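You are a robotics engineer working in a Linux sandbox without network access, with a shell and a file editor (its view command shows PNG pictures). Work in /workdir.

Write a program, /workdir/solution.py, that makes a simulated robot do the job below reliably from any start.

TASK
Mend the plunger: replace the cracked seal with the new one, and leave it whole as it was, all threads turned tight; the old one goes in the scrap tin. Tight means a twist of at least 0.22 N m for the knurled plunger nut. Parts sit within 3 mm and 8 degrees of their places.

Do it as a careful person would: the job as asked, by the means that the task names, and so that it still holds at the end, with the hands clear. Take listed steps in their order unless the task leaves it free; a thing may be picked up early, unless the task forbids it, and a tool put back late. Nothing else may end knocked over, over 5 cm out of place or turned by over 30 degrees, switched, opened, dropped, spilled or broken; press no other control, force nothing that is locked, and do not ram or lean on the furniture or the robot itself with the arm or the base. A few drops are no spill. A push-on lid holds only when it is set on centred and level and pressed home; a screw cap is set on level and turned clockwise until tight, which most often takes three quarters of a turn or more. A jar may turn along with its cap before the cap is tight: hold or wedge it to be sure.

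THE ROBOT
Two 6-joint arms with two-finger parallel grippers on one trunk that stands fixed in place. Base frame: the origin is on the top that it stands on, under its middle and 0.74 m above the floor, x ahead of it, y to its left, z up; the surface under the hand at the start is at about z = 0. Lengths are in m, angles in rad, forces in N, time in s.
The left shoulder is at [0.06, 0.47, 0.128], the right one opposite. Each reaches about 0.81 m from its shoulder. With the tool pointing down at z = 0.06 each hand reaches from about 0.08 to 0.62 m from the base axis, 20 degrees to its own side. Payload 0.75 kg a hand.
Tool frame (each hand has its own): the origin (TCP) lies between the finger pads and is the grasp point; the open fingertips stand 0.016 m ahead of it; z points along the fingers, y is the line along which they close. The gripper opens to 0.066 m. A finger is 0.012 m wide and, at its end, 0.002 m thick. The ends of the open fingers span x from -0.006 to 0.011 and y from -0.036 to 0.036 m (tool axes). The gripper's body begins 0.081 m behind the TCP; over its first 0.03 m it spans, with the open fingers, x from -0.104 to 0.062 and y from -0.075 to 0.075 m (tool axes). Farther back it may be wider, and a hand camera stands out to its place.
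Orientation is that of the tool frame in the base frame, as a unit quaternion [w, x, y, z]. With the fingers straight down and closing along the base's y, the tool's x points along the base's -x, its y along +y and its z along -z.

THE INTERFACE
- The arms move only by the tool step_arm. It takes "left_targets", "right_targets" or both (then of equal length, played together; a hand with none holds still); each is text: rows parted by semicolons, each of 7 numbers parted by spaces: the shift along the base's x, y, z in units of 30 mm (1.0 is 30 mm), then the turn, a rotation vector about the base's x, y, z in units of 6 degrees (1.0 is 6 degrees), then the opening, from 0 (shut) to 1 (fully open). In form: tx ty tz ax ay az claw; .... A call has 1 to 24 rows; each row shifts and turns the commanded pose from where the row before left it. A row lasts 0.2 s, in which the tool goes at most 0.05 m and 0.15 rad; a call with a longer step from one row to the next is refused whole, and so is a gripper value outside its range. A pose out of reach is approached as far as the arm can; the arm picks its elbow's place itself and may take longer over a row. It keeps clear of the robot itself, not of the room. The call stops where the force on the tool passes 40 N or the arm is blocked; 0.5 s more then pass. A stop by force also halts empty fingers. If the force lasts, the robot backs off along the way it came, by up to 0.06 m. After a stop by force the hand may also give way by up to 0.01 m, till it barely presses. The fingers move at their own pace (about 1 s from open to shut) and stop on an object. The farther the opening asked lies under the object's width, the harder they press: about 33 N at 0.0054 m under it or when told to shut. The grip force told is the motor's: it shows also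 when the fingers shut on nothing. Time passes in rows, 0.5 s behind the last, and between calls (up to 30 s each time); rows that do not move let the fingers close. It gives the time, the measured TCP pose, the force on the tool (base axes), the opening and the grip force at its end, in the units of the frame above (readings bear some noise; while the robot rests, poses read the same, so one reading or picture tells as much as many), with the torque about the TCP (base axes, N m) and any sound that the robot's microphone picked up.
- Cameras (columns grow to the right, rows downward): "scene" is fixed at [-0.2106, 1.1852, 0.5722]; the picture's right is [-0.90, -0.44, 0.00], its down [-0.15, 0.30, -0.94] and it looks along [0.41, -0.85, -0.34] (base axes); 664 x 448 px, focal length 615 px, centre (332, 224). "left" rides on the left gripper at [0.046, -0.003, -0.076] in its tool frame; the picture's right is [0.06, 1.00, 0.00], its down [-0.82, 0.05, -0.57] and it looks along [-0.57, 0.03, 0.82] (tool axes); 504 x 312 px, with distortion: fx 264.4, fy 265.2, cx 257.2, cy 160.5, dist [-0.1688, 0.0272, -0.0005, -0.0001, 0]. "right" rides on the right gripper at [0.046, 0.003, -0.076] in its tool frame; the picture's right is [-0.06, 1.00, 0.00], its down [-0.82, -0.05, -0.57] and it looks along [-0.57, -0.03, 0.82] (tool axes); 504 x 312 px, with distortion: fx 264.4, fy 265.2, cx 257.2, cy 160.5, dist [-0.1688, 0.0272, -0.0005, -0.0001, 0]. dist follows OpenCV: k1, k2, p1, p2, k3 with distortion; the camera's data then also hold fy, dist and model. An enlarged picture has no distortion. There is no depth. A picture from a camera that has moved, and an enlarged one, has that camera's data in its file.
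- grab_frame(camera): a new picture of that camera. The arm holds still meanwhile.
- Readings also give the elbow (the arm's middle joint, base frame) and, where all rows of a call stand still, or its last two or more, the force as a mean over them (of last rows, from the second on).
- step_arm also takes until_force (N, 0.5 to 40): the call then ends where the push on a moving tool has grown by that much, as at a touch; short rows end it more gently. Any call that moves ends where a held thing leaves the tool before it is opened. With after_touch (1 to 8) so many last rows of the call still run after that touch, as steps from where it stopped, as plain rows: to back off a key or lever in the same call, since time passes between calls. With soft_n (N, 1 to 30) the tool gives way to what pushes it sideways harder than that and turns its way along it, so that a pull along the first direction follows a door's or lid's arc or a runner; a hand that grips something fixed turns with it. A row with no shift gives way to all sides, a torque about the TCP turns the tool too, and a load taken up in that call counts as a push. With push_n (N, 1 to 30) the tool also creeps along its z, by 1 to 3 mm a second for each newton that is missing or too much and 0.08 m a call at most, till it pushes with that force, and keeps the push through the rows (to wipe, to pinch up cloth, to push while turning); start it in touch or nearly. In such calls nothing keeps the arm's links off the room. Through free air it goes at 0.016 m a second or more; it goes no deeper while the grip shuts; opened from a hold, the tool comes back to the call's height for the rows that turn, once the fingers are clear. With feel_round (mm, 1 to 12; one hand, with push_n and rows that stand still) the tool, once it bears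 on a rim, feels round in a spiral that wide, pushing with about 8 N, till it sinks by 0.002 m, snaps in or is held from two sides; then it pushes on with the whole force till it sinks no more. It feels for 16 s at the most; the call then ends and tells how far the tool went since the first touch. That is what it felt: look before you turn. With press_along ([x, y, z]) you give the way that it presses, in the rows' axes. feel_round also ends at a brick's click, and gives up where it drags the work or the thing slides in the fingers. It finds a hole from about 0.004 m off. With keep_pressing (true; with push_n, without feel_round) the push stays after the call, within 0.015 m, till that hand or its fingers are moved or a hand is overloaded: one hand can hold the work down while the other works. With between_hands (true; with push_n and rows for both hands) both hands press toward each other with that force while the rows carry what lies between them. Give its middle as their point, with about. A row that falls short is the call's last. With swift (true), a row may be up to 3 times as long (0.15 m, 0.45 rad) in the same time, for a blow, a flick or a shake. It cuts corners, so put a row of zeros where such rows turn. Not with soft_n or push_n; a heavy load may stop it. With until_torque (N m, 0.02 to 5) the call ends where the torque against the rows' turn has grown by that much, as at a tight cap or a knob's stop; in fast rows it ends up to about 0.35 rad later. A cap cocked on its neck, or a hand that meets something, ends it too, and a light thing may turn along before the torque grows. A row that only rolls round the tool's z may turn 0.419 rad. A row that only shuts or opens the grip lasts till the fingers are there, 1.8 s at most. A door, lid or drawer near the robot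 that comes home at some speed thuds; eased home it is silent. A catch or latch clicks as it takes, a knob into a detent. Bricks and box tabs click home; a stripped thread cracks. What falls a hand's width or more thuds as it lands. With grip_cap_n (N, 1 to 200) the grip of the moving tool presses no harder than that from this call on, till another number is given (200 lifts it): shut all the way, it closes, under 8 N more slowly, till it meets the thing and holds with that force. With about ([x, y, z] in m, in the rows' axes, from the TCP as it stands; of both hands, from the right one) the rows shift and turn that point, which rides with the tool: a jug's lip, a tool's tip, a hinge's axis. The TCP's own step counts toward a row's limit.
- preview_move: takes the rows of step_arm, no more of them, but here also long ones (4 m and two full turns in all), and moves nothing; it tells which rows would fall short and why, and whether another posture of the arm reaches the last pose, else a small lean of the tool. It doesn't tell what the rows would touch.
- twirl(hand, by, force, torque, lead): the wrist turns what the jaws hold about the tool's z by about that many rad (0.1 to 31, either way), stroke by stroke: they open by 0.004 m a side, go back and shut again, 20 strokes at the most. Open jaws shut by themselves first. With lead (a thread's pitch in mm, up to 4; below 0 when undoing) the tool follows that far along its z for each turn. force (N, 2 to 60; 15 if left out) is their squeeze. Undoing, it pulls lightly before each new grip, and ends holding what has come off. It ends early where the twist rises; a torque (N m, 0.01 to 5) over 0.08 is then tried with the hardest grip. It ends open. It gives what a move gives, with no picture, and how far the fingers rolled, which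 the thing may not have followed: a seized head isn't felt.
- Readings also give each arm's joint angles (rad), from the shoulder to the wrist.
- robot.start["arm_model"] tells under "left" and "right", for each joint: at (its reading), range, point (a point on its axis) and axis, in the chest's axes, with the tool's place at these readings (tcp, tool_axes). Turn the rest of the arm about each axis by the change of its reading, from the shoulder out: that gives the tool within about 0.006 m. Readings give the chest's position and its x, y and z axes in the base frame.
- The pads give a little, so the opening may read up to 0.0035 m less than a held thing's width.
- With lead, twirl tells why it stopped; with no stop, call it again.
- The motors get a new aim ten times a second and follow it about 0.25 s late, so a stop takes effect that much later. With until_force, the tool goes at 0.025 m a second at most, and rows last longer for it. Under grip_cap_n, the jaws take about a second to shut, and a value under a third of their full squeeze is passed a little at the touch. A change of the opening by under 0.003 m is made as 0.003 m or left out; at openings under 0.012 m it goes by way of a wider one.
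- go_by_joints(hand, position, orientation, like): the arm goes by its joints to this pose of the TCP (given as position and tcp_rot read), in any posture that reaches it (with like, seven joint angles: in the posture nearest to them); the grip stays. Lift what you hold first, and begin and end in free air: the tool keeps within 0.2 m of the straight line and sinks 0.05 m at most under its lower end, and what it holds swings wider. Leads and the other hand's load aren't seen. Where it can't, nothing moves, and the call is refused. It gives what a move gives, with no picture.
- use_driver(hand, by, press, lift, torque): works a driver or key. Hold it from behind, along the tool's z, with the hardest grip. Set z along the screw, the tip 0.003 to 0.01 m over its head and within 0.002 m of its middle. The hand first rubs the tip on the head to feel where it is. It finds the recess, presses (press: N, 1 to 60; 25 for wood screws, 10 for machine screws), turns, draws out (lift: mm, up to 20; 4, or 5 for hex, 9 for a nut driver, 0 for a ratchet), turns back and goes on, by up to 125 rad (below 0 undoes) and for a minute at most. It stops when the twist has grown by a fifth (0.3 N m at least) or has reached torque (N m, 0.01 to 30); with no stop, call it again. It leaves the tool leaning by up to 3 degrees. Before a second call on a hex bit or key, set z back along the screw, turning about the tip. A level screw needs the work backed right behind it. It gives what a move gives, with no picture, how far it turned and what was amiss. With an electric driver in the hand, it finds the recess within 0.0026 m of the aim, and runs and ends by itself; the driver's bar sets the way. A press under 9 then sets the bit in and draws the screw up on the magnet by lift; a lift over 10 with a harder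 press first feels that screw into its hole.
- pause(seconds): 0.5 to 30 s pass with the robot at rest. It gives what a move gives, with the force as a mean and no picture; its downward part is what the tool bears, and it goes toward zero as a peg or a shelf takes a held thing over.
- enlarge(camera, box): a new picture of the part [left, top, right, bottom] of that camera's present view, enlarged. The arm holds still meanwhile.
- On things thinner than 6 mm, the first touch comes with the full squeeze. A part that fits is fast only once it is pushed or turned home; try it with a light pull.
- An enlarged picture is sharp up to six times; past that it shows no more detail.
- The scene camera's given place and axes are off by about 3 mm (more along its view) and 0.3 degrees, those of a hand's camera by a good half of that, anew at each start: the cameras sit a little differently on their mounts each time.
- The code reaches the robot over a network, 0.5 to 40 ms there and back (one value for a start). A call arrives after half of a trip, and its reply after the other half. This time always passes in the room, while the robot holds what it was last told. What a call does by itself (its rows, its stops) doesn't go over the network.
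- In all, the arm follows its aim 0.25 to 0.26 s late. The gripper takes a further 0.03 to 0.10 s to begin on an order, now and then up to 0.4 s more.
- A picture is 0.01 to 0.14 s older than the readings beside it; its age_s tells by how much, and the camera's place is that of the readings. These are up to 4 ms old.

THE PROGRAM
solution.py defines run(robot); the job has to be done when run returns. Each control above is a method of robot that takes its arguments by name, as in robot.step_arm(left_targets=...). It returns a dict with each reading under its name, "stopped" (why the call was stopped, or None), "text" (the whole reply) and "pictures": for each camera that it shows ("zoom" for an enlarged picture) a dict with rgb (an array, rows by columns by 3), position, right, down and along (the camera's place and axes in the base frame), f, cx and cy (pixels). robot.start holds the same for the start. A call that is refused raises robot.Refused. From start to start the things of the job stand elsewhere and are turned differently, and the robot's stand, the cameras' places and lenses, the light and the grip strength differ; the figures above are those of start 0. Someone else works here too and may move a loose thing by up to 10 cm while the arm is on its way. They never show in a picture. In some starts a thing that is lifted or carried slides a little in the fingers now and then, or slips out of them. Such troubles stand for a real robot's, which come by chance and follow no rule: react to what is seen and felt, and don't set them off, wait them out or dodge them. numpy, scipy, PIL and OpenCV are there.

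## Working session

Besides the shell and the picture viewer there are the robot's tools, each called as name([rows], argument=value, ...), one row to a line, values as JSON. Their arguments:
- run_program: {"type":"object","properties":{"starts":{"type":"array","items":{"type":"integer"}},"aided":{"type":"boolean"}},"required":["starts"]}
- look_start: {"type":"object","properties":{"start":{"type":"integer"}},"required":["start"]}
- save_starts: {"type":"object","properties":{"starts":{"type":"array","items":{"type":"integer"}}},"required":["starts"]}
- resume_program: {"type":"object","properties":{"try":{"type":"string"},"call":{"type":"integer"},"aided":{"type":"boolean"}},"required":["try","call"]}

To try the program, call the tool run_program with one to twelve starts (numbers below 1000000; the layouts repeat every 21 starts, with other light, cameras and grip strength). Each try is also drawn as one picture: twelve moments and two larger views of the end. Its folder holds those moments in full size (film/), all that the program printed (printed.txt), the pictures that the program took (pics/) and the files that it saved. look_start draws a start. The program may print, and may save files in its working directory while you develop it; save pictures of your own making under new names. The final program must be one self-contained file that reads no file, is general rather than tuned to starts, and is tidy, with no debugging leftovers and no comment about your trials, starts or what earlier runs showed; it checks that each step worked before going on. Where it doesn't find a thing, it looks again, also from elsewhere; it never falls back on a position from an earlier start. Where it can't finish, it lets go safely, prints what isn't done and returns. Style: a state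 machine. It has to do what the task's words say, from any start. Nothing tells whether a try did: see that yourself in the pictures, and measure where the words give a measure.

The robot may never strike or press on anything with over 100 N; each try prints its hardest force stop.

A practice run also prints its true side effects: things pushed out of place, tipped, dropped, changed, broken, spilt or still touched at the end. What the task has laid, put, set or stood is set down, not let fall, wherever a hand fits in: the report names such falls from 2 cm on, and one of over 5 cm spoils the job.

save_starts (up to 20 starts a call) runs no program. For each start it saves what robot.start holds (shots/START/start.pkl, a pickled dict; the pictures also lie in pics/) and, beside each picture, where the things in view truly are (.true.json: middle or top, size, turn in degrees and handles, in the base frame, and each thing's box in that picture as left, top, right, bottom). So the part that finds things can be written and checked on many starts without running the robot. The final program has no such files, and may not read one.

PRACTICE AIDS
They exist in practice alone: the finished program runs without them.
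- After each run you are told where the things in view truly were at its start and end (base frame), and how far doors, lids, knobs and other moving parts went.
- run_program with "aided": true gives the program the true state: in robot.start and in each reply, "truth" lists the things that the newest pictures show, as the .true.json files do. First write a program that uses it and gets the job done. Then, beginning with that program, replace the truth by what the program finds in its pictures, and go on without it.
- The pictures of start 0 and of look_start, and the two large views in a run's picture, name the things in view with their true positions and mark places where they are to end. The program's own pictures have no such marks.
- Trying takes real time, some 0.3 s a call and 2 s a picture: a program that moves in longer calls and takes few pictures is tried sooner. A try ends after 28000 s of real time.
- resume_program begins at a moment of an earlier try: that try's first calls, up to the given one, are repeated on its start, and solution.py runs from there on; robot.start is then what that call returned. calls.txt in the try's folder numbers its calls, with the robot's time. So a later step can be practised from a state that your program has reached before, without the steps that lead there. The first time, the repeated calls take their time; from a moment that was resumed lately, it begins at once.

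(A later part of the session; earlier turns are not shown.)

```bash
cd /workdir && cat dev/job.py
```

```text
# ---------------------------------------------------------------- the job

ROD_TOP = 0.129
NUT_FREE = 0.1276
PITCH = 2 * MM
SWING = 2.8
BEARS, STRAINS, TIGHT = 0.16, 0.24, 0.47
LEANS = np.array([-32, -24, -16, -8, 0, 8, 16, 24, 32, 42, 52]) * DEG
BACK_OFF = frame(UP * -0.042)
LEFT_SIDE, MIDDLE, RIGHT_SIDE = np.array([(0.35, 0.38, 0), (0.4, 0.1, 0), (0.35, -0.1, 0)])  # where searches begin


class Part:
    """A ring of the plunger, with sizes given in mm; its seat is its foot's height on the rod.

    Upright it is held by its neck, otherwise by its waist: each a height over its foot, and the width there.
    """

    def __init__(self, name, shape, colour, seat, neck, waist=None, either_way=False):
        self.name, self.shape, self.colour, self.either_way = name, shape, colour, either_way
        self.seat = self.height = seat * MM
        self.neck, self.waist = np.array(neck) * MM, np.array(waist or neck) * MM
        self.pose, self.lost, self.searches, self.tried = np.eye(4), False, 0, []

    def rests_at(self, height):
        """Notes its foot's height on the rod; a plain ring that is nearly down lies on its seat."""
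        self.height = self.seat if self.shape is not NUT and height < self.seat + 6 * MM else height

    def seated(self):
        return abs(self.height - self.seat) < 4.5 * MM

    def perched(self):
        """Whether it only hangs on the rod's end."""
        return self.height > ROD_TOP

    def spot(self):
        return self.shape.spot(self.pose)

    def flat(self):
        return abs(self.pose[2, 2]) > 0.99

    def ready(self):
        return self.flat() and (self.pose[2, 2] > 0 or self.either_way)

    def askew(self, tilt):
        """How far a tilt is from one in which the part can be used."""
        return wrap(2 * tilt) / 2 if self.either_way else wrap(tilt)

    def righting(self, pitch):
        """The tool's lean that takes the part as far toward upright as it goes near the table."""
        return float(np.clip(-self.askew(pitch), LEANS[0], LEANS[-1]))

    def grasp(self):
        return self.neck if self.pose[2, 2] > 0.7 else self.waist

    def gripping(self, rotation):
        return off_ground(around(apply(self.pose, UP * self.grasp()[0]), rotation), max(self.spot()[2], -2 * MM))

    def lose(self, position):
        self.pose, self.lost, self.tried = frame(position * [1, 1, 0]), True, []


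class Job:
    """The state machine: each state is a method that returns the next one."""

    MOST_SETBACKS, MOST_STATES, MOST_SEARCHES = 14, 170, 3

    def __init__(self, robot):
        self.robot = robot
        self.left = self.hand = Hand(robot, "left", (0.34, 0.46, 0.24))
        self.right = Hand(robot, "right", (0.2, -0.32, 0.26))
        self.old = Part("cracked seal", SEAL, "grey", 56, (9, 51), either_way=True)
        self.new = Part("new seal", SEAL, "orange", 56, (12, 51), (9, 51))
        self.nut = Part("nut", NUT, "grey", 115, (8, 34))
        kept = [Part("spacer", SPACER, "brass", 60, (20, 40), (13, 40)),
                Part("upper seal", SEAL, "orange", 86, (9, 51)),
                Part("follower", FOLLOWER, "brass", 90, (19.5, 28), (5, 40)), self.nut]
        self.stack, self.mended = [self.old] + kept, [self.new] + kept
        self.new.lose(LEFT_SIDE)
        self.table, self.blocked = Table(), []
        self.part = self.tin = None
        self.tight = self.binned = False

    def run(self, state):
        setbacks = 0
        for count in itertools.count():
            if state is None:
                return
            if setbacks > self.MOST_SETBACKS or count > self.MOST_STATES:
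                state = self.give_up
            try:
                state = state()
            except (Setback, self.robot.Refused) as setback:
                print(f"Setback in {state.__name__}: {setback}")
                setbacks += 1
                state = None if state == self.give_up else self.recover

    # ------------------------------------------------------------ states

    def survey(self):
        self.right.jump(self.right.rest)
        self.left.jump((0.14, 0.1, 0.24))
        self.find_stand()
        if self.tin is None:
            self.find_tin()
        return self.choose

    def choose(self):
        """Picks the next step from where the parts are."""
        in_order = self.stack == self.mended[:len(self.stack)]
        in_order = in_order and all(part.seated() or (part is self.nut and not part.perched()) for part in self.stack)
        wanted = (self.mended[len(self.stack):] + [self.old])[0] if in_order else None
        if self.hand.load:
            if self.hand.load is not wanted or self.hand is not self.worker(wanted) or not self.sits_well():
                return self.put_aside
            return self.put_in_tin if wanted is self.old else self.thread_on
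        for part in self.loose():
            can_wait = part is self.old and part.searches and not self.tight
            if (part.lost or not part.ready()) and not can_wait:
                self.part = part
                return self.search if part.lost else self.fetch
        if not in_order:
            return self.undo_nut if self.stack[-1] is self.nut else self.lift_off
        if wanted is self.old and not self.tight:
            return self.tighten
        self.part = wanted
        return self.finish if self.binned else self.fetch

    def search(self):
        """Looks over the table for the part in work, first round where it was last."""
        part = self.part
        if part.searches == self.MOST_SEARCHES:
            return self.give_up
        for hand, pose in self.viewpoints(part.spot(), (self.left, self.right)):
            self.use(hand)
            self.travel(pose)
            view = self.look(WIDE)
            if any(self.identify(self.look(view.box(spot, 0.11)), part, spot) for spot in self.candidates(view, part)):
                if self.confirm(part, hand) is not None:
                    part.searches = 0
                    return self.choose
        part.searches += 1
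        raise Setback(f"the {part.name} is not to be seen within reach")

    def undo_nut(self):
        """Turns the nut off its thread; the last stroke begins well before the end and goes past it."""
        hand, nut = self.use(self.left), self.nut
        self.part, self.tight = nut, False
        self.hover()
        for stroke in range(16):
            before = nut.height
            self.take_nut(-SWING)
            to_go = (NUT_FREE - (nut.height + before) / 2) / PITCH * 2 * np.pi
            perched = stroke == 0 and nut.perched()
            off_thread = stroke % 4 == 3 and nut.height < nut.seat + 2 * MM
            turn = 2 * SWING if to_go < 3.8 else min(2 * SWING, to_go - 2.2)
            if not perched:
                hand.roll(turn - SWING)
            nut.height = min(nut.height + turn / (2 * np.pi) * PITCH, NUT_FREE)
            if (to_go < 3.8 or perched or off_thread) and self.nut_comes_off():
                self.stack.pop()
                hand.face_ahead()
                return self.choose
            hand.load = None
        raise Setback("the nut does not come off")

    def lift_off(self):
        hand, part = self.use(self.left), self.stack[-1]
        self.part = part
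        hand.grip(part.neck[1] + 16 * MM)
        if not self.on_rod(self.hover(), part):
            raise Setback(f"the {part.name} does not show on the rod")
        self.reach_for(around(self.on_axis(part.neck[0], part.pose)[:3, 3], self.at_rod(part)))
        hand.take(part)
        hand.go(hand.carrying(self.on_axis(ROD_TOP + 0.014)), pace=0.01, free=False)
        self.stack.pop()
        return self.choose

    def put_aside(self):
        """Sets the load down on a bare place, as near upright as the hand can turn it."""
        hand, part = self.hand, self.hand.load
        for _ in range(4):
            rest = self.plan_rest(self.free_spots(part))
            spot = part.shape.spot(rest)
            tool = hand.carrying(rest)
            self.travel(frame(spot + UP * 0.095, attitude(np.arctan2(-tool[0, 1], tool[1, 1]))))
            self.look()
            if self.room_at(spot, part) > part.shape.radius() + 0.012:
                break
        self.set_down(self.plan_rest([(0, spot)]))
        self.confirm(part, hand)
        return self.choose

    def fetch(self):
        """Picks up the part in work; where its own hand cannot, the other one does and hands it on by the table."""
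        part = self.part
        grip = self.confirm(part, self.worker(part))
        self.binned = part is self.old and bool(part.tried) and self.in_tin(part)
        if grip is None or self.binned:
            return self.choose
        hand = self.hand
        part.tried.append(grip)
        self.reach_for(grip, height=2 * MM)
        hand.take(part)
        hand.go(hand.place() @ frame(UP * -0.035), pace=0.015, free=False)
        self.look()
        return self.choose

    def thread_on(self):
        """Brings the load's hole over the rod and lowers it to its seat, or the nut to its thread."""
        hand, part = self.hand, self.hand.load
        self.hover()
        for _ in range(6):
            if not self.line_up():
                return self.put_aside
            if self.start_nut() if part is self.nut else self.slip_over():
                break
            hand.go(hand.carrying(self.on_axis(ROD_TOP + 0.012, yaw=hand.yaw())), pace=0.01, free=False)
            hand.face_ahead()
        else:
            raise Setback(f"the {part.name} does not go onto the rod")
        if part is not self.nut:
            seat = self.on_axis(part.seat - 3 * MM, frame(self.foot() * [1, 1, 0]))
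            hand.go(hand.carrying(seat), pace=0.01, free=False)
        felt = self.foot()[2]
        part.rests_at(felt)
        self.stack.append(part)
        hand.release()
        if part is not self.nut:
            if not self.on_rod(self.hover(), part):
                raise Setback(f"the {part.name} does not show on the rod")
            part.rests_at(min(felt, part.height))
        return self.choose

    def tighten(self):
        """Runs the nut down its thread; the last of the way goes in steps, with the twist read after each."""
        hand, nut = self.use(self.left), self.nut
        self.part = nut
        if apart(hand.place(), self.on_axis(nut.height))[0] > 0.03:
            self.hover()
        runs_free = True
        for _ in range(12):
            self.take_nut(SWING)
            if nut.perched():
                hand.release()
                break
            hand.lift(hand.place()[2, 3] - 2 * MM, free=False)
            free = (nut.height - nut.seat - 3 * MM) / PITCH * 2 * np.pi * runs_free
            stiff = free > 0.3 and hand.roll(max(SWING - free, -SWING), until_torque=BEARS)["stopped"]
            tight = not stiff and self.pull_tight()
            nut.height = max(nut.seat, nut.height - (SWING - hand.q[5]) / (2 * np.pi) * PITCH)
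            hand.release()
            if tight or stiff:
                if not self.on_rod(self.hover(), nut):
                    raise Setback("the nut does not show on the rod")
                if not nut.seated():
                    break
                if tight:
                    self.tight = True
                    return self.choose
                runs_free = False
        return self.undo_nut

    def put_in_tin(self):
        hand, part = self.hand, self.hand.load
        if self.tin is None:
            self.find_tin()
        for _ in range(5):
            middle = self.tin[:3, 3]
            self.travel(frame(UP * 0.05) @ hand.carrying(self.plan_rest([(0, middle)])))
            if not self.sight_tin(self.look(WIDE), self.tin):
                self.find_tin()
            elif np.linalg.norm(self.tin[:3, 3] - middle) < 0.012:
                break
        else:
            raise Setback("the scrap tin does not show from above")
        self.set_down(self.plan_rest([(0, self.tin[:3, 3] + UP * 4 * MM)]))
        self.binned = self.confirm(part, hand) is not None and self.in_tin(part)
        return self.choose

    def recover(self):
        """Gets the hand clear, and finds out whether the part in work is held, on the rod or lost."""
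        hand, part = self.hand, self.part
        hand.note(self.robot.pause(seconds=1.0))
        place = hand.place()
        at_rod = hand.stand is not None and np.linalg.norm((place - hand.stand)[:2, 3]) < 0.04 and place[2, 3] > 0.06
        if hand.load and not hand.holds():
            hand.load.lose(place[:3, 3])
        if not hand.holds() or not hand.load or hand.load in self.stack:
            hand.load = None
            hand.grip(0.066)
        hand.lift(max(place[2, 3], ROD_TOP + 0.05 if at_rod else 0.09), pace=0.015, free=False)
        if abs(hand.q[3]) < 0.2:
            hand.face_ahead()
        self.travel(self.outlook(hand, place[:3, 3]), free=False)
        hand.jump(hand.pose[:3, 3] + UP * 0.01)
        if self.left.stand is None:
            return self.survey
        if at_rod and part and not hand.load and (part.lost or part in self.stack):
            self.stack = [other for other in self.stack if other is not part] + [part]
            part.lost = not self.on_rod(self.hover(), part)
            if part.lost:
                self.stack.pop().lose(hand.stand[:3, 3])
        return self.choose

    def finish(self):
        self.retire()
        print("Done: the new seal is in, the nut is tight and the cracked seal lies in the tin.")

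    def give_up(self):
        """Tells what is left to do, sets down what is held and takes the hand away."""
        undone = [f"fit the {part.name}" for part in self.mended if part not in self.stack]
        undone += ["tighten the nut"] * (not self.tight) + ["put the cracked seal in the tin"] * (not self.binned)
        print("Not done:", ", ".join(undone))
        hand = self.hand
        if hand.load and hand.load not in self.stack and hand.holds():
            self.set_down(self.plan_rest(self.free_spots(hand.load)))
        hand.load = None
        hand.grip(0.066)
        self.retire()

    # ------------------------------------------------------------ sharing out the work

    def worker(self, part):
        return self.right if part is self.old else self.left

    def other(self, hand):
        return self.left if hand is self.right else self.right

    def travel(self, pose, **options):
        self.hand.travel(pose, self.clutter(), **options)

    def retire(self):
        self.travel(frame(self.hand.rest, attitude()), free=False)

    def use(self, hand):
        """Makes this the working hand, with the other out of its way."""
        if hand is not self.hand:
            self.retire()
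            self.hand = hand
        if hand.stand is None:
            self.find_stand()
        return hand

    # ------------------------------------------------------------ the plunger

    def stand(self):
        return self.hand.stand if self.hand.stand is not None else self.other(self.hand).stand
< truncated lines 351-529 >
...ose] + [pose for _, pose in matches]),
                       key=lambda fit: fit.evidence)
        other = fit_shape(view, shape, part.spot(), 0.04)
        if other and other.evidence > 1.1 * expected.evidence and self.accept(view, part, other, 0.58):
            return True
        return self.accept(view, part, expected, 0.3 if expected.edge_on else 0.45)

    def accept(self, view, part, fit, least):
        """Notes a fit as the part's pose if it is good, of its colour and where a part can lie."""
        shape, pose = part.shape, fit.place
        *aside, ground = apply(inv(self.stand()), shape.spot(pose))
        lowest = -0.005 if np.abs(aside).max() < 0.065 else -0.02
        can_lie = on_top(pose[:3, 3]) and np.hypot(*aside) > 0.03 and ground > lowest
        if fit.merit < least or not can_lie or part.colour not in colours_of(view, shape, pose):
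            return False
        if shape.mirrored and pose[:3, 2] @ part.pose[:3, 2] < -0.2:
            pose = shape.inverted(pose)
        part.pose, part.lost = shape.levelled(pose), False
        return True

    def confirm(self, part, hand):
        """Looks at a loose part from just short of the grip on it, and returns that grip."""
        hand, grip = self.plan_grip(part, hand)
        for _ in range(4):
            if grip is None:
                break
            self.use(hand)
            if abs(hand.gap - part.grasp()[1] - 16 * MM) > 4 * MM:
                hand.grip(part.grasp()[1] + 16 * MM)
            self.travel(grip @ BACK_OFF)
            if not self.locate(self.look(), part):
                break
            before, (hand, grip) = grip, self.plan_grip(part, hand)
            if grip is not None and hand is self.hand and np.all(np.less(apart(grip, before), (0.012, 0.15))):
                return grip
        part.lost, part.tried = True, []
        return None

    def sight_tin(self, view, pose):
        """Fits the tin's rim near a pose; it counts only where that fixes the tin's place both ways."""
        poses = [inv(view.eye) @ frame([*pose[:2, 3], z * MM], pose[:3, :3]) for z in (0, 7, -7, 14)]
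        fit = best_fit(view, TIN, poses, [0.02, 0.02, 0.004, 0.02, 0.02, 0.15], (0.15, 0.15))
        if fit.support < 0.8 or fit.count < 30 or fit.doubt[:2].max() > 3 * MM:
            return False
        seen = view.eye @ fit.pose
        self.tin = frame(seen[:3, 3], turned(np.arctan2(seen[1, 0], seen[0, 0])))
        return True

    def spot_tin(self, view):
        score, square = find_square(view, "red", 0.065, 0.02)
        return score > 0.25 and self.sight_tin(view, square)

    def find_tin(self):
        near = RIGHT_SIDE if self.tin is None else self.tin[:3, 3]
        for _, pose in self.viewpoints(near, [self.hand]):
            self.travel(pose)
            if self.spot_tin(self.look(WIDE)):
                return
        raise Setback("the scrap tin is not to be seen")

    def in_tin(self, part):
        return self.tin is not None and np.abs(apply(inv(self.tin), part.spot())[:2]).max() < 0.05

    # ------------------------------------------------------------ room on the table

    def clutter(self, leaving_out=None, tall=False):
        """The things to keep clear of; with tall, also the robot's own posts and a slope along the far side."""
        clutter, stand = Clutter(), self.stand()
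        if stand is not None:
            clutter.add(stand, 0.0155, 0, (0.07, 0.07))
            clutter.add(stand, 0.056, 0.024)
            clutter.add(stand, ROD_TOP, 0.009)
            for part in self.stack:
                clutter.add(stand, part.height + part.shape.height(), part.shape.radius())
        for part in self.loose():
            if part is not leaving_out and not part.lost:
                top = apply(part.pose, part.shape.hull())[:, 2].max()
                clutter.add(frame(part.spot()), top, part.shape.radius() * (1 if part.flat() else 1.2))
        if self.tin is not None:
            for quarter in range(4):
                clutter.add(self.tin @ frame(rotation=turned(quarter * np.pi / 2)) @ frame([0.064, 0, 0]),
                            0.036, 0.007, (0, 0.064))
        if tall:
            for foot in (np.zeros(3), self.left.points[0], self.right.points[0]):
                clutter.add(frame(foot), 0.4, 0.06)
            for beyond, top in ((0, 0.04), (0.025, 0.075), (0.05, 0.11)):
                clutter.add(frame([0.75 + beyond, 0, 0]), top, 0, (0.2, 1))
        return clutter

    def room(self, part):
        taken = [(other.spot(), other.shape.radius()) for other in self.loose() if other is not part and not other.lost]
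        return self.table.room(taken + [(self.stand()[:3, 3], 0.085)] + [(spot, 0.02) for spot in self.blocked])

    def room_at(self, spot, part):
        return self.room(part).flat[np.linalg.norm(self.table.points - spot, axis=-1).argmin()]

    def free_spots(self, part):
        """Bare places within reach, with their costs; within both hands' reach if the part is to change hands."""
        points = self.table.points
        shared = self.worker(part) is not self.hand or part is self.old
        wish = np.array([0.2, -0.01, 0]) if shared else self.stand()[:3, 3] + [-0.16, 0.04, 0]
        cost = np.linalg.norm(points - wish, axis=-1) + 20 * np.maximum(0.05 - self.room(part), 0)
        cost += 20 * np.maximum(0.13 - points[..., 0], 0)
        for hand in (self.left, self.right) if shared else (self.hand,):
            cost += 20 * np.maximum(np.linalg.norm(points[..., :2] - hand.points[0, :2], axis=-1) - 0.53, 0)
        cost, points = cost[::3, ::3].ravel(), points[::3, ::3].reshape(-1, 3)
        order = cost.argsort()
        return [(cost[at], points[at]) for at in np.r_[order[:12], order[12:400:5]]]

    def cheapest(self, hand, part, options):
        """Of options (cost, the tool's poses, result): the least cost and its result.

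        Brushing a thing adds to the cost; running deep into one rules the option out.
        """
        clutter, points = self.clutter(part, tall=True), tool_points(min(part.grasp()[1] + 16 * MM, 0.066))
        depths = np.array([max(0, clutter.depths(poses, points, 3 * MM).max()) for _, poses, _ in options])
        costs = [cost for cost, _, _ in options] + 100 * depths
        for at in np.argsort(costs):
            if depths[at] < 0.022 and all(hand.manages(pose) for pose in options[at][1]):
                return costs[at], options[at][2]
        return np.inf, None

    def grips(self, hand, part):
        """Grips on a loose part: those cost least that lean little and let it be stood upright.

        One on its side may also be taken by its faces, which serves only to move it to where there is room.
        """
        bearing, usual = hand.bearing(part.spot()), self.rod_lean(part) * (part is not self.old)
        along = np.arctan2(part.pose[1, 2], part.pose[0, 2])
        by_rim = bearing + np.arange(-135, 136, 15) * DEG if part.flat() else along + np.array([0, np.pi])
        by_faces = along + np.array([-90, 90]) * DEG if abs(part.pose[2, 2]) < 0.5 else []
        for yaw, lean in itertools.product([*by_rim, *by_faces], [usual, *LEANS]):
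            grip = part.gripping(attitude(yaw, lean))
            pitch = tilt_of(part.pose[:3, :3], yaw) - lean
            cost = 0.3 * abs(lean - usual)
            cost += 1.0 if yaw in by_faces else max(0, abs(part.askew(pitch + part.righting(pitch))) - 0.4)
            cost += 0.02 * abs(wrap(yaw - bearing)) + 0.03 * abs(wrap(yaw - hand.yaw()))
            cost += 0.3 * sum(apart(grip, tried)[1] < 0.4 for tried in part.tried)
            yield cost, [grip, grip @ BACK_OFF], grip

    def plan_grip(self, part, hand):
        """The hand that is to take a loose part, this one if it can do so well, and its grip (None if out of reach)."""
        cost, grip = self.cheapest(hand, part, list(self.grips(hand, part)))
        if cost > 0.8:
            other = self.other(hand)
            other_cost, other_grip = self.cheapest(other, part, list(self.grips(other, part)))
            if other_cost + 0.8 < cost:
                return other, other_grip
        return hand, grip

    def plan_rest(self, spots):
        """The pose in which to let go of the load, at one of these spots (given with their costs).

        A part that is upside down is turned onto its side, and one that would only fall back is set
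        down as it is; either goes where there is room to take it again with the fingers leaning.
        """
        hand, part = self.hand, self.hand.load
        pitch = hand.pitch()
        righted = pitch if hand.by_faces() else wrap(pitch + part.righting(pitch))
        flat = pitch - wrap(2 * pitch) / 2
        unfinished, hopeless = abs(part.askew(righted)) > np.array([50, 110]) * DEG
        options = []
        for (cost, spot), turn in itertools.product(spots, np.array([0, -30, 30, -60, 60, -90, 90]) * DEG):
            yaw = hand.bearing(spot) + turn
            next_grips = [around(spot + UP * 0.012, attitude(yaw, lean)) for lean in LEANS[[0, -1]]] * int(unfinished)
            for tilt, more, penalty in ((flat if hopeless else righted, next_grips, 0), (pitch, [], 1.5)):
                rest = part.shape.resting(spot, turned(yaw, tilt))
                options.append((cost + 0.02 * abs(turn) + penalty, [hand.carrying(rest)] + more, rest))
        rest = self.cheapest(hand, part, options)[1]
        if rest is None:
            raise Setback(f"there is no place within reach for the {part.name}")
        return rest

    # ------------------------------------------------------------ handling

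    def reach_for(self, pose, across=1.2 * MM, height=1.2 * MM):
        """Goes sideways till the fingers point at a pose, and then ahead to it."""
        hand, goal = self.hand, self.hand.reading(pose)
        *aside, ahead = hand.miss(goal)[:3] @ goal[:3, :3]
        if np.hypot(*aside) > 5 * MM and ahead > 8 * MM:
            hand.move(goal @ frame(UP * -ahead), pace=0.015)
        if np.linalg.norm(hand.miss(goal)[:3]) > 6 * MM:
            hand.move(goal, pace=0.015)
        if hand.miss(goal)[:3] @ goal[:3, 2] > 12 * MM:
            raise Setback("something is in the way of the fingers")
        hand.settle(goal, across, height)

    def set_down(self, rest):
        """Lowers the load onto the ground and lets go; it settles on the nearest of its faces."""
        hand, part = self.hand, self.hand.load
        spot, yaw = part.shape.spot(rest), np.arctan2(-rest[0, 1], rest[1, 1])
        pose, tilt = off_ground(hand.carrying(rest), spot[2]), tilt_of(rest[:3, :3], yaw)
        if np.any(np.greater(apart(pose, hand.place()), (0.1, 0.1))):
            self.travel(frame(UP * 0.035) @ pose)
        hand.go(frame(UP * -4 * MM) @ pose, pace=0.012, free=False)
        if hand.place()[2, 3] > pose[2, 3] + 0.022:
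            self.blocked.append(spot)
            raise Setback(f"the {part.name} does not get down to the ground")
        settled = min((0, part.shape.lying, np.pi), key=lambda face: abs(face - abs(tilt)))
        part.pose, part.tried = part.shape.resting(spot, turned(yaw, np.copysign(settled, tilt))), []
        hand.relax()
        hand.release()

    def line_up(self):
        """Brings the load's hole just over the rod's end and checks that in a picture, while it sits well."""
        hand = self.hand
        for _ in range(4):
            if not self.sits_well():
                break
            self.reach_for(hand.carrying(self.on_axis(ROD_TOP + 5 * MM)), 0.5 * MM)
            if not self.sight(self.look()):
                raise Setback("the stand does not show past the load")
            if np.linalg.norm((self.foot() - hand.stand[:3, 3])[:2]) < 0.9 * MM:
                break
        return self.sits_well()

    def slip_over(self):
        hand = self.hand
        for depth in (7 * MM, 11 * MM):
            hand.go(hand.carrying(self.on_axis(ROD_TOP - depth)), pace=0.004, free=False)
            if self.foot()[2] < ROD_TOP - 4 * MM:
                return True
        return False

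    def start_nut(self):
        """Sets the nut on the rod's end and gives it the first turn without letting go.

        A push then tells whether the thread has taken it: upside down, it just slides on.
        """
        hand = self.hand

        def at(height):
            return hand.carrying(self.on_axis(height, yaw=hand.yaw()))

        hand.roll(SWING)
        self.sight(self.look())
        self.reach_for(at(ROD_TOP + 3 * MM), 0.5 * MM)
        hand.go(at(NUT_FREE - 3 * MM), pace=0.004, free=False)
        self.stack.append(self.nut)
        stopped = hand.roll(-SWING, 0.3, until_torque=0.15)["stopped"]
        touching = at(NUT_FREE - 3 * MM)
        hand.go(frame(UP * -6 * MM) @ touching, pace=0.004, free=False)
        seen = self.sight(self.look())
        off = self.foot() - self.on_axis(NUT_FREE)[:3, 3]
        slid = seen and off[2] < -5.5 * MM
        straight = np.linalg.norm(off[:2]) < 1.8 * MM and abs((hand.place() @ hand.hold)[2, 2]) > np.cos(8 * DEG)
        taken = seen and straight and not slid and not stopped and off[2] < 0.6 * MM
        if not taken:
            hand.go(touching, pace=0.004, free=False)
            hand.roll(SWING)
        self.stack.pop()
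        if slid:
            hand.hold = NUT.inverted(hand.hold)
            raise Setback("the nut is upside down")
        return taken

    def take_nut(self, angle):
        """With open jaws, turns the wrist to this angle; then grips the nut on the wrist's axis."""
        hand, nut = self.hand, self.nut
        hand.grip(nut.neck[1] + 16 * MM)
        hand.roll(angle)
        view = self.look()
        if not (self.sight(view) and self.on_rod(view, nut)):
            raise Setback("the nut does not show on the rod")
        self.reach_for(around(nut.pose[:3, 3], attitude(hand.yaw()), np.array([0.5, 0, 13.5]) * MM), 0.9 * MM)
        hand.take(nut)

    def nut_comes_off(self):
        """Lifts the nut a little and sees whether the stand has stayed behind."""
        hand = self.hand
        height, rise = hand.place()[2, 3], hand.rise
        hand.lift(height + 0.012, pace=0.006, free=False)
        if self.sight(self.look()) and self.foot()[2] > self.nut.height + 4 * MM:
            hand.lift(ROD_TOP + 0.04, pace=0.01)
            return True
        hand.rise = rise
        hand.lift(height, pace=0.006, free=False)
        return False

    def pull_tight(self):
        """Turns on till the twist reads tight, or has long been near that with the fingers sliding."""
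        hand, twist, strain = self.hand, 0.0, 0.0
        while hand.aim[5] > 0.01 - SWING and twist < TIGHT and strain < 0.8:
            twist = hand.roll(hand.aim[5] - (0.04 if twist > BEARS else 0.18))[hand.name + "_wrist_torque"][2]
            strain += max(0, twist - STRAINS)
        hand.roll(hand.q[5])
        return twist >= TIGHT or strain >= 0.8


def run(robot):
    job = Job(robot)
    job.run(job.survey)
```

```bash
cd /workdir && cat dev/arm.py; sed -n 345,470p dev/job.py
```

```text
# ---------------------------------------------------------------- one arm

class Setback(Exception):
    """A step did not work: the job takes stock and tries again."""


class Arm:
    """Moves one arm by its readings, and leads each joint across the dead band of its friction."""

    JOINTS = [0, 1, 3, 4, 5, 6]
    SLACK = np.array([0.8, 1.5, 1.5, 1.5, 1.5, 4.0]) * 0.001
    LEAST_ELBOW, MOST_ELBOW, LEAST_WRIST = 0.62, 2.6, 0.35

    def __init__(self, robot, name):
        self.robot, self.name = robot, name
        start, model = robot.start, robot.start["arm_model"][name]
        chest = frame(start["chest position"], np.array(start["chest axes"]).T)
        self.home = np.array(model["at"])[self.JOINTS]
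        self.limits = np.array(model["range"])[self.JOINTS]
        self.limits[2], self.limits[4, 0] = (self.LEAST_ELBOW, self.MOST_ELBOW), self.LEAST_WRIST
        self.axes = unit(np.array(model["axis"])[self.JOINTS] @ chest[:3, :3].T)
        self.points = apply(chest, np.array(model["point"])[self.JOINTS])
        tool = Rotation.from_matrix(np.array(model["tool_axes"]).T).as_matrix()
        self.home_pose = chest @ frame(model["tcp"], tool)
        self.note(start)
        self.trim = np.zeros(6)
        self.aim = self.q + self.sag(self.q)
        self.opening = 1.0

    def note(self, reply):
        self.reply = reply
        self.q = np.array(reply[self.name + "_joint angles"])[self.JOINTS]
        self.pose = frame(reply[self.name + "_position"], self.forward(self.q)[0][:3, :3])
        self.gap = reply[self.name + "_finger_gap"]

    def forward(self, q):
        """The tool's pose and the Jacobian at these joint angles."""
        pose, axes, points = np.eye(4), [], []
        for axis, point, change in zip(self.axes, self.points, q - self.home):
            axes.append(pose[:3, :3] @ axis)
            points.append(apply(pose, point))
            turn = rot(axis * change)
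            pose = pose @ frame(point - turn @ point, turn)
        pose = pose @ self.home_pose
        return pose, np.hstack([np.cross(axes, pose[:3, 3] - np.array(points)), axes]).T

    def solve(self, pose, q):
        """The joint angles near q for a pose; at the end of the arm's reach the tool leans."""
        weights, (low, high) = np.array([1, 1, 1, 0.03, 0.03, 0.03]), self.limits.T
        for _ in range(30):
            now, jacobian = self.forward(q)
            miss = np.r_[pose[:3, 3] - now[:3, 3], rotvec(pose[:3, :3] @ now[:3, :3].T)] * weights
            step = np.linalg.lstsq(jacobian * weights[:, None], miss, rcond=1e-4)[0]
            stuck = ((q <= low) & (step < 0)) | ((q >= high) & (step > 0))
            if stuck.any():
                step = np.linalg.lstsq(jacobian * weights[:, None] * ~stuck, miss, rcond=1e-4)[0]
            q = np.clip(q + step / max(1, np.abs(step).max() / 0.3), low, high)
            if np.abs(step).max() < 1e-5:
                break
        return q

    def reach(self, position):
        return float(np.linalg.norm(np.asarray(position)[:2] - self.points[0, :2]))

    def bearing(self, position):
        way = np.asarray(position)[:2] - self.points[0, :2]
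        return float(np.arctan2(way[1], way[0]))

    def joints(self, pose):
        """The joint angles for a pose in the arm's usual posture."""
        bearing, sense = self.bearing(pose[:3, 3]), self.axes[0, 2]
        roll = wrap(bearing - np.arctan2(-pose[0, 1], pose[1, 1]))
        return self.solve(pose, np.array([sense * bearing, 0.4, 1.3, 0, 1.3, sense * roll]))

    def manages(self, pose):
        if self.reach(pose[:3, 3]) > 0.7:
            return False
        q = self.joints(pose)
        distance, angle = apart(self.forward(q)[0], pose)
        at_ease = q[2] < self.MOST_ELBOW - 0.1 and q[4] > self.LEAST_WRIST + 0.2 and abs(q[5]) < 2.75
        return distance < MM and angle < DEG and at_ease

    def sag(self, q):
        """How far the aim lies from a joint that friction does not hold either way."""
        return np.array([0, -51 * self.reach(self.forward(q)[0][:3, 3]), -8, 0, 0, 0]) * 0.001 + self.trim

    def band(self):
        """Half the dead band of each joint; the shoulder's grows with the reach."""
        return np.array([2.2, 38 * self.reach(self.pose[:3, 3]), 6, 4, 4.5, 3]) * 0.001

    def lead(self):
        return self.aim - self.q - self.sag(self.q)

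    def send(self, aims, turn_most=0.145, **options):
        """Plays joint aims as rows."""
        rows, before = [], self.forward(self.aim)[0]
        for aim in aims:
            after = self.forward(aim)[0]
            shift, turn = after[:3, 3] - before[:3, 3], rotvec(after[:3, :3] @ before[:3, :3].T)
            count = int(max(np.linalg.norm(shift) / 0.048, np.linalg.norm(turn) / turn_most)) + 1
            row = np.r_[shift / 0.03 / count, turn / (6 * DEG) / count, self.opening]
            rows += [" ".join(f"{value:.5f}" for value in row)] * count
            before = after
        for first in range(0, len(rows), 24):
            text = ";".join(rows[first:first + 24])
            self.note(self.robot.step_arm(**{self.name + "_targets": text}, **options))
            if self.reply["stopped"]:
                break
        self.aim = self.q.copy() if self.reply["stopped"] else np.array(aims[-1])
        if self.reply["stopped"] and "until_torque" not in options:
            raise Setback(self.reply["stopped"])
        return self.reply

    def jump(self, position):
        """Goes through free air to a place, fingers down; after that the aim is known exactly."""
        like = self.robot.start[self.name + "_joint angles"]
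        self.note(self.robot.go_by_joints(hand=self.name, position=[float(value) for value in position],
                                          orientation=[0, 0, 1, 0], like=like))
        self.aim, self.trim = self.solve(frame(position, attitude()), self.q), np.zeros(6)

    def follow(self, path, free=True):
        """Drives the joints along a path. In free air, a lag beyond the dead band trims the aims."""
        band = self.band()
        resting, aims = self.q, []
        lead = np.clip(self.lead(), -band, band)
        for q in path:
            driven = np.abs(q - resting) > self.SLACK
            lead = np.where(driven, np.sign(q - resting) * band, lead)
            resting = np.where(driven, q, resting)
            aims.append(resting + lead + self.sag(q))
        was = self.q
        self.send(aims)
        if free:
            if np.linalg.norm((self.forward(resting)[0] - self.pose)[:3, 3]) > 0.03:
                self.aim = self.q + self.sag(self.q)
                raise Setback("the arm did not get where it was sent")
            lag = self.lead()
            excess = np.where(np.abs(self.q - was) > 0.01, lag - lead, lag - np.clip(lag, -band, band))
            self.trim = np.clip(self.trim + excess, -0.06, 0.06)

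    def move(self, *goals, pace=0.035, free=True):
        """Goes straight from pose to pose, as the arm reads them, by pace m a row and gently downward."""
        start, path = self.pose, [self.q]
        origin = self.forward(self.q)[0][:3, 3] - start[:3, 3]
        for goal in goals:
            shift, turn = goal[:3, 3] - start[:3, 3], rotvec(goal[:3, :3] @ start[:3, :3].T)
            count = int(max(np.linalg.norm(shift) / pace, -shift[2] / 0.02, np.linalg.norm(turn) / 0.12)) + 1
            for part in np.arange(1, count + 1) / count:
                pose = frame(origin + start[:3, 3] + shift * part, rot(turn * part) @ start[:3, :3])
                path.append(self.solve(pose, path[-1]))
            start = goal
        self.follow(path[1:], free)

    def roll(self, angle, step=0.4, **options):
        """Turns only the wrist's last joint, to this angle."""
        turn = angle - self.aim[5]
        count = int(abs(turn) / step) + 1
        aims = [self.aim + np.eye(6)[5] * turn * part for part in np.arange(1, count + 1) / count]
        return self.send(aims, 0.41, **options)

    def miss(self, goal):
        return np.r_[goal[:3, 3] - self.pose[:3, 3], rotvec(goal[:3, :3] @ self.pose[:3, :3].T)]

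    def settle(self, goal, across, height=1.2 * MM):
        """Trims the pose, mostly with the light joints, till it is that near the goal or will come no nearer."""
        trim = self.trim
        for _ in range(7):
            miss = self.miss(goal)
            level = np.linalg.norm(miss[3:]) < 1.0 * DEG
            if np.hypot(*miss[:2]) < across and abs(miss[2]) < height and level:
                return
            if np.linalg.norm(miss[:3]) > 6 * MM or not level:
                self.move(goal)
            else:
                ease = np.array([2, 10 if abs(miss[2]) > 0.8 * height else 0, 0, 10, 10, 10]) * 0.001
                scale = np.array([0.3 * MM, 0.3 * MM, 0.6 * MM, DEG, DEG, DEG])
                slopes = self.forward(self.q)[1] * ease / scale[:, None]
                step = np.linalg.solve(slopes.T @ slopes + np.eye(6), slopes.T @ (miss / scale))
                self.follow([self.q + ease * step])
            self.trim = np.clip(self.trim, trim - 0.01, trim + 0.01)

    def relax(self):
        """Stops pressing on what the tool touches."""
        self.send([self.q + self.sag(self.q)])

    def grip(self, gap):
        self.opening = float(np.clip(gap / 0.066, 0, 1))
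        self.send([self.aim])
        return hand

    # ------------------------------------------------------------ the plunger

    def stand(self):
        return self.hand.stand if self.hand.stand is not None else self.other(self.hand).stand

    def plunger(self, parts):
        shape = STAND
        for part in parts:
            shape = shape.plus(part.shape, part.height)
        return shape

    def on_axis(self, height, base=None, yaw=None):
        """An upright pose at a height over the stand's middle or another base, turned away from the shoulder."""
        foot = (self.stand() if base is None else base)[:3, 3]
        return frame(foot + UP * height, turned(self.hand.bearing(self.stand()[:3, 3]) if yaw is None else yaw))

    def rod_lean(self, part):
        """The tool's lean at the rod: none, unless that is near the end of the arm's reach."""
        beyond = self.left.reach(self.stand()[:3, 3]) - 0.53
        return 0.0 if part is self.nut else float(np.clip(5 * beyond, 0, 0.25))

    def at_rod(self, part):
        return attitude(self.hand.bearing(self.stand()[:3, 3]), self.rod_lean(part))

    def foot(self):
        return (self.hand.place() @ self.hand.hold)[:3, 3]

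    def sits_well(self):
        hand, part = self.hand, self.hand.load
        askew = abs(part.askew(hand.pitch() + self.rod_lean(part)))
        return hand.hold_seen and askew < (5.8 if part is self.nut else 13) * DEG

    # ------------------------------------------------------------ looking

    def look(self, box=CLOSE):
        view = self.hand.look(box)
        self.table.note(view)
        return view

    def outlook(self, hand, point, turn=0.0, distance=0.15):
        """A pose from which the camera shows a point on the table, facing away from the shoulder but for a turn."""
        bearing = hand.bearing(point)
        point = hand.points[0] * [1, 1, 0] + turned(bearing) @ [np.clip(hand.reach(point), 0.33, 0.62), 0, 0.21]
        return frame(point, attitude(bearing + turn)) @ frame([distance, 0, 0])

    def viewpoints(self, near, hands):
        """Hands and their poses to search from, those that best show this point first."""
        clutter, options = self.clutter(tall=True), []
        for hand in hands:
            points = [near] + [hand.points[0] + turned(bearing * DEG) @ [reach, 0, 0]
                               for bearing in range(-80, 81, 32) for reach in (0.33, 0.51)]
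            for point, turn in itertools.product(points, (0, -1, 1)):
                pose = self.outlook(hand, point, turn)
                clear = pose[0, 3] > 0.08 and clutter.depths([pose], tool_points(0.066), 0)[0] < 0
                if clear and on_top(point, 0.1) and hand.manages(pose):
                    cost = np.linalg.norm((point - near)[:2]) + 0.25 * (hand is not self.hand) + 0.2 * abs(turn)
                    options.append((cost, hand, pose))
        return [option[1:] for option in sorted(options, key=lambda option: option[0])]

    def find_stand(self):
        """Looks for the stand's plate, from elsewhere when need be, and fits the whole stand there."""
        hand, known = self.hand, self.stand()
        near = MIDDLE if known is None else known[:3, 3]
        poses = [None if known is None else self.outlook(hand, near, 0, 0.19)]
        poses += [pose for _, pose in self.viewpoints(near, [hand])]
        for count in range(10):
            pose = poses.pop(0) if poses else None
            if pose is not None:
                self.travel(pose)
            view = self.look(WIDE)
            score, square = find_square(view, "grey", 0.07, 0.014)
            if score < 0.3:
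                continue
            shape, spread = self.plunger(self.stack), [0.02, 0.02, 0.01, 0.06, 0.06, 0.1]
            fit = best_fit(view, shape, [inv(view.eye) @ square], spread, (0.03, 0.03), UP * 0.03)
            quarters = [fit.pose @ frame(rotation=turned(quarter * np.pi / 2)) for quarter in range(4)]
            fit = max((Fit(view, shape, pose, spread, 4, UP * 0.03) for pose in quarters), key=lambda fit: fit.support)
            if fit.support > (0.75 if count < 4 else 0.65) and fit.count > 300:
                hand.learn(view, fit.pose)
                self.spot_tin(view)
                return
            if count % 2 == 0:
                poses.insert(0, self.outlook(hand, square[:3, 3]))
        raise Setback("the stand is not to be seen")

    def sight(self, view):
        """Fits the stand near where it was last seen, leaving out the part in work."""
        hand = self.hand
        shape = self.plunger([part for part in self.stack if part is not self.part])
        if self.part in self.stack and self.part is not hand.load:
            shape = shape.plus(self.part.shape.bulk(), self.part.height)
        tilt = 0.004 if hand.load else 0.01
        spread = [5 * MM, 5 * MM, 3 * MM, tilt, tilt, 0.04]
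        fit = best_fit(view, shape, [inv(view.eye) @ hand.stand], spread, (0.1, 0.1), UP * 0.14)
        if fit.support < 0.62 or fit.count < 70:
            return False
        hand.learn(view, fit.pose)
        return True

    def hover(self):
        """Goes over the rod, makes sure of the stand's place from there and returns that picture."""
        hand = self.hand
        for _ in range(5):
            over = self.on_axis(ROD_TOP + 0.016)
            goal = hand.carrying(over) if hand.load else around(over[:3, 3] + UP * 9 * MM, self.at_rod(self.part))
            if np.linalg.norm((hand.place() - over)[:2, 3]) < 0.015 and hand.place()[2, 3] < goal[2, 3] - 0.01:
                hand.lift(goal[2, 3], pace=0.02)
                if abs(hand.q[5]) > 0.3:
                    hand.face_ahead()
            self.travel(goal)
            view = self.look()
            if not self.sight(view):
                self.find_stand()
            elif apart(self.on_axis(ROD_TOP + 0.016), over)[0] < 0.012:
                return view
        raise Setback("the stand does not show from above")

    def on_rod(self, view, part):
        """Whether the picture shows a part on top of the others on the rod, or cocked on its end; notes how high."""
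        stand, middle = inv(view.eye) @ self.hand.stand, UP * part.shape.height() / 2
        upright = [frame(UP * height) for height in [part.height, *np.arange(part.seat, ROD_TOP + 2 * MM, 2 * MM)]]
        cocked = [frame(UP * (ROD_TOP - depth * MM), turned(yaw * DEG, tilt * DEG))
                  for yaw in range(0, 360, 30) for tilt in (18, 32, 46) for depth in (3, 7)]
        for poses, shift, tilt, reach, least in ((upright, 0.7, 0.01, 0.004, 0.6), (cocked, 2, 0.12, 0.03, 0.77)):
```

```bash
cd /workdir && cat build.sh; cat dev/h.py; cat dev/resume.txt; ls dev; ls runs | tail -30
```

```text
#!/bin/bash
cd /workdir/dev
if [ "$1" = final ]; then cat geo.py vis.py find.py arm.py hand.py job.py > ../solution.py
else cat geo.py vis.py find.py arm.py hand.py job.py h.py $1 > ../solution.py; fi
python3 -c "import runpy; runpy.run_path('/workdir/solution.py')" && wc -l ../solution.py


# ================================================================ DEV HARNESS
import pickle, os, time, sys
STATES='survey choose search undo_nut lift_off put_aside fetch thread_on tighten put_in_tin recover finish give_up'.split()
np.set_printoptions(precision=1, suppress=True, linewidth=200)
LOG=[]; OUT=[]; DEV=dict(calls=0,truth=[],t=0,state='',pic=None,cap=1100,job=None); CALLS=[]
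class Cap(BaseException): pass
def say(*a):
    OUT.append(f"[{DEV['calls']} {DEV['t']:.0f}s] "+' '.join(str(x) for x in a))
class Spy:
    def __init__(s,robot): s.r=robot; s.start=robot.start; s.Refused=robot.Refused
    def __getattr__(s,n):
        def call(**k):
            if DEV['t']>DEV['cap']: raise Cap()
            DEV['calls']+=1
            r=getattr(s.r,n)(**k)
            if r.get('pictures'): DEV['pic']=list(r['pictures'].values())[0]; DEV['truth']=r.get('truth') or []
            DEV['t']=r.get('time_s',DEV['t'])
            ex=[l for l in r['text'].split('\n') if 'ound' in l or 'stopped' in l]
            if ex and n!='enlarge' and n!='grab_frame': say('  !!',ex)
            j=DEV['job']
            if j and n=='step_arm':
                h=j.hand.name; CALLS.append(f"[{DEV['calls']} {DEV['t']:.0f}s] {sys._getframe(3).f_code.co_name} {h[0]} rows {k[h+'_targets'].count(';')+1 if h+'_targets' in k else 0} {np.array(r[h+'_position'])*1000} q{np.round(r[h+'_joint angles'],2).tolist()} F{np.array(r[h+'_contact_force'])} gap {r[h+'_finger_gap']*1000:.1f} trim{j.hand.trim*1000}")
            return r
        return call
def tr(*names):
    return ' '.join(f"{t['name'][-6:]}{[round(c*1000) for c in t['centre']]}"+(f"t{t['tilt']}/{t.get('yaw')}" if t['tilt'] else '') for t in DEV['truth'] if 'centre' in t and any(n in t['name'] for n in names) and 'size' in t)
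def hook(cls,name,after):
    f=getattr(cls,name)
    def g(self,*a,**k):
        r=f(self,*a,**k); after(self,r,*a,**k); return r
    g.__name__=name; setattr(cls,name,g)
_look=Hand.look
def look_(self,close=CLOSE):
    n=len(LOG); LOG.append(dict(tag=f"{DEV['state']} {DEV['calls']+1}",fits=[]))
    try: return _look(self,close)
    finally:
        p=dict(DEV['pic']); p['jpg']=cv2.imencode('.png',np.asarray(p.pop('rgb')))[1]
        LOG[n].update(pic=p,pose=self.pose,place=self.place(),gap=self.gap,mount=self.mount,truth=DEV['truth'],hand=self.name,hold=self.hold,load=self.load and self.load.name,stand=self.stand,q=self.q)
Hand.look=look_
_best=best_fit
def best_fit(view,shape,poses,*a,**k):
    f=_best(view,shape,poses,*a,**k); DEV['fit']=f
    if LOG and hasattr(f,'marks'): LOG[-1]['fits'].append(dict(px=f.marks[0].astype(np.float32),found=f.found,pose=f.pose,start=poses[0],support=f.support,who=sys._getframe(1).f_code.co_name))
    return f
def note_fit(f,who):
    DEV['fit']=f
    if LOG and f is not None and hasattr(f,'marks'): LOG[-1]['fits'].append(dict(px=f.marks[0].astype(np.float32),found=f.found,pose=f.pose,start=f.prior,support=getattr(f,'merit',f.support),who=who))
_fs=fit_shape
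def fit_shape(*a):
    f=_fs(*a)
    if sys._getframe(2).f_code.co_name=='candidates' or sys._getframe(1).f_code.co_name=='candidates': note_fit(f,'')
    return f
_acc=Job.accept
def acc_(j,v,p,f,least):
    r=_acc(j,v,p,f,least); note_fit(f,f'acc{least}'); DEV['m']=f.merit if f else 0; return r
Job.accept=acc_
def fs(): return f"s{DEV['fit'].support:.2f}/{DEV['fit'].count}" if DEV.get('fit') else 's-'
def ax(j): return j.stand()[:3,3]
def tl(T): return f"t{np.degrees(np.arccos(np.clip(T[2,2],-1,1))):.0f}/{np.degrees(np.arctan2(T[1,2],T[0,2])):.0f}"
def tool(T): return f"{T[:3,3]*1000} yaw {np.degrees(np.arctan2(-T[0,1],T[1,1])):.0f} lean {np.degrees(tilt_of(T[:3,:3]@FLIP,np.arctan2(-T[0,1],T[1,1]))):.0f}"
hook(Hand,'inspect',lambda h,r,v: say('   hold',h.hold_seen,h.hold[:3,3]*1000,f'p{h.pitch()/DEG:.1f}',fs(),'gap',h.gap))
hook(Job,'sight',lambda j,r,v: say('   sight',r,fs(),j.hand.stand[:2,3]*1000,'rise',round(j.hand.rise*1000,1),j.hand.offsets[3:]/DEG,*(['foot',(j.foot()-ax(j))*1000] if j.hand.load else []),tr('stand',j.part.name.split()[-1] if j.hand.load else 'zzz')))
hook(Job,'on_rod',lambda j,r,v,p: say('   on_rod',p.name,r,(p.pose[:3,3]-ax(j))*1000,fs()))
def loc_(j,r,v,p):
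    LOG[-1].update(part=p.name,result=r,part_pose=p.pose); say('   locate',p.name,r,p.spot()*1000,tl(p.pose),f"m{DEV['m']:.2f}",tr(p.name.split()[-1]))
hook(Job,'locate',loc_)
_loc=Job.locate
def loc2(j,v,p): LOG[-1].update(prior=p.pose); return _loc(j,v,p)
Job.locate=loc2
def cand_(j,r,v,p):
    LOG[-1].update(part=p.name,cands=r,others=[(o.name,o.pose) for o in j.loose() if o is not p and not o.lost],stack=[(o.name,o.height) for o in j.stack]); say('   candidates',p.name,[f"{T*1000}" for T in r],tr(p.name.split()[-1]))
hook(Job,'candidates',cand_)
def id_(j,r,v,p,s):
    LOG[-1].update(part=p.name,result=r,part_pose=p.pose,spot=s); say('   identify',p.name,r,s*1000,*([p.spot()*1000,tl(p.pose)] if r else []),f"m{DEV['m']:.2f}")
hook(Job,'identify',id_)
hook(Job,'plan_grip',lambda j,r,p,h: r[1] is not None and abs(r[1][2,2])>0.999 and r[0] is h or say('   plan_grip',r[0].name,None if r[1] is None else tool(r[1])))
hook(Job,'find_stand',lambda j,r: say('   find_stand',j.hand.name,j.hand.stand[:2,3]*1000,fs(),j.hand.offsets[3:]/DEG,round(j.hand.rise*1000,1),tr('stand')))
hook(Job,'find_tin',lambda j,r: say('   find_tin',j.tin[:2,3]*1000,tr('tin')))
hook(Job,'sight_tin',lambda j,r,*a: say('   sight_tin',r,fs(),DEV['fit'].doubt[:2]*1000,None if j.tin is None else j.tin[:2,3]*1000,tr('tin')))
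_sd=Job.set_down
def sd_(j,rest):
    p=j.hand.load; say('   rest',p.shape.spot(rest)*1000,tl(rest),'tool',tool(j.hand.carrying(rest)),'room',round(j.room_at(p.shape.spot(rest),p)*1000)); _sd(j,rest)
Job.set_down=sd_
hook(Job,'slip_over',lambda j,r: say('   slip_over',r,(j.foot()-ax(j))*1000,j.hand.lead()*1000))
hook(Job,'start_nut',lambda j,r: say('   start_nut',r,(j.foot()-ax(j))*1000))
hook(Job,'pull_tight',lambda j,r: say('   pull_tight',r))
hook(Hand,'take',lambda h,r,p: say('   take',p.name,h.hold[:3,3]*1000,f'p{h.pitch()/DEG:.0f}',h.gap,h.reply[h.name+'_finger_force']))
_rel=Hand.release
def rel_(h):
    say('   release',h.load.name,h.load.shape.spot(h.place()@h.hold)*1000,tl(h.place()@h.hold),'lead',h.lead()*1000); _rel(h)
Hand.release=rel_
hook(Arm,'roll',lambda h,r,*a,**k: h.gap<.04 and say('   roll',round(h.q[5],2),'T',r[h.name+'_wrist_torque'][2],h.place()[:3,3]*1000))
_settle=Arm.settle
def settle_(h,goal,*a,**k):
    m=h.miss(goal)[:3]*1000; c=DEV['calls']; _settle(h,goal,*a,**k); say('   settle',m,'->',h.miss(goal)[:3]*1000,DEV['calls']-c)
Arm.settle=settle_
def freeze(o,memo):
    if isinstance(o,Spy): return ('@robot',)
    if isinstance(o,Shape): return ('@shape',[k for k,v in globals().items() if v is o][0])
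    if isinstance(o,(Job,Hand,Part,Table)):
        if id(o) in memo: return ('@ref',id(o))
        memo[id(o)]=1; return ('@obj',id(o),type(o).__name__,{k:freeze(v,memo) for k,v in o.__dict__.items() if k!='reply'})
    if isinstance(o,list): return [freeze(v,memo) for v in o]
    return o
def thaw(o,memo,robot):
    if isinstance(o,list): return [thaw(v,memo,robot) for v in o]
    if isinstance(o,tuple) and o and isinstance(o[0],str):
        if o[0]=='@robot': return robot
        if o[0]=='@shape': return globals()[o[1]]
        if o[0]=='@ref': return memo[o[1]]
        if o[0]=='@obj':
            x=memo[o[1]]=object.__new__(globals()[o[2]]); x.__dict__.update({k:thaw(v,memo,robot) for k,v in o[3].items()}); return x
    return o
CK={}
def state_wrap(name):
    f=getattr(Job,name)
    def g(self):
        DEV['state']=name
        if name!='choose':
            CK[DEV['calls']]=pickle.dumps((name,freeze(self,{}))); say(name.upper(),self.part and self.part.name)
        try: return f(self)
        except Exception as e: say('SETBACK',repr(e)); raise
    g.__name__=name; setattr(Job,name,g)
for _n in STATES: state_wrap(_n)
def run(robot):
    spy=Spy(robot); t0=time.process_time()
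    try:
        if 'scene' in robot.start.get('pictures',{}) and robot.start.get('time_s',0)==0:
            job=Job(spy); state=job.survey; pickle.dump(robot.start,open('start.pkl','wb'))
        elif open('/workdir/dev/resume.txt').read().startswith('fresh'):
            spy.start=pickle.load(open('/workdir/shots/'+open('/workdir/dev/resume.txt').read().split()[1]+'/start.pkl','rb')); pickle.dump(spy.start,open('start.pkl','wb'))
            job=Job(spy); job.stack.pop().lose(np.array([.33,.08,0])); state=job.survey
        else:
            d,c=open('/workdir/dev/resume.txt').read().split(); DEV['calls']=int(c)
            spy.start=pickle.load(open(f'/workdir/runs/{d}/start.pkl','rb')); pickle.dump(spy.start,open('start.pkl','wb'))
            name,fz=pickle.loads(pickle.load(open(f'/workdir/runs/{d}/ck.pkl','rb'))[int(c)]); job=thaw(fz,{},spy); state=getattr(job,name)
        DEV['job']=job
        if 'experiment' in globals(): experiment(job,state)
        else: job.run(state)
    except Cap: print('CAPPED'); say('CAPPED')
    finally:
        pickle.dump(LOG,open('log.pkl','wb')); pickle.dump(CK,open('ck.pkl','wb')); open('out.txt','w').write('\n'.join(OUT)+'\n'); open('moves.txt','w').write('\n'.join(CALLS)+'\n')
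        print('cpu',round(time.process_time()-t0),'looks',len(LOG))
039_start625713 293
arm.py
dv.py
ed.py
exp1.py
exp10.py
exp11.py
exp12.py
exp13.py
exp14.py
exp2.py
exp3.py
exp4.py
exp5.py
exp6.py
exp7.py
exp8.py
exp9.py
find.py
geo.py
h.py
hand.py
job.py
resume.txt
v1
vis.py
x.py
046_start860498
046_start880329
047_start130872
047_start200053
047_start201366
047_start322267
047_start383527
047_start432758
047_start474367
047_start549659
047_start812836
047_start844762
047_start881904
047_start973358
048_start132577
048_start278115
048_start293817
048_start302768
048_start545513
048_start584680
048_start771155
048_start788775
048_start824547
048_start843373
048_start919395
048_start953168
049_start278115
050_start278115
051_start278115
052_start278115
```

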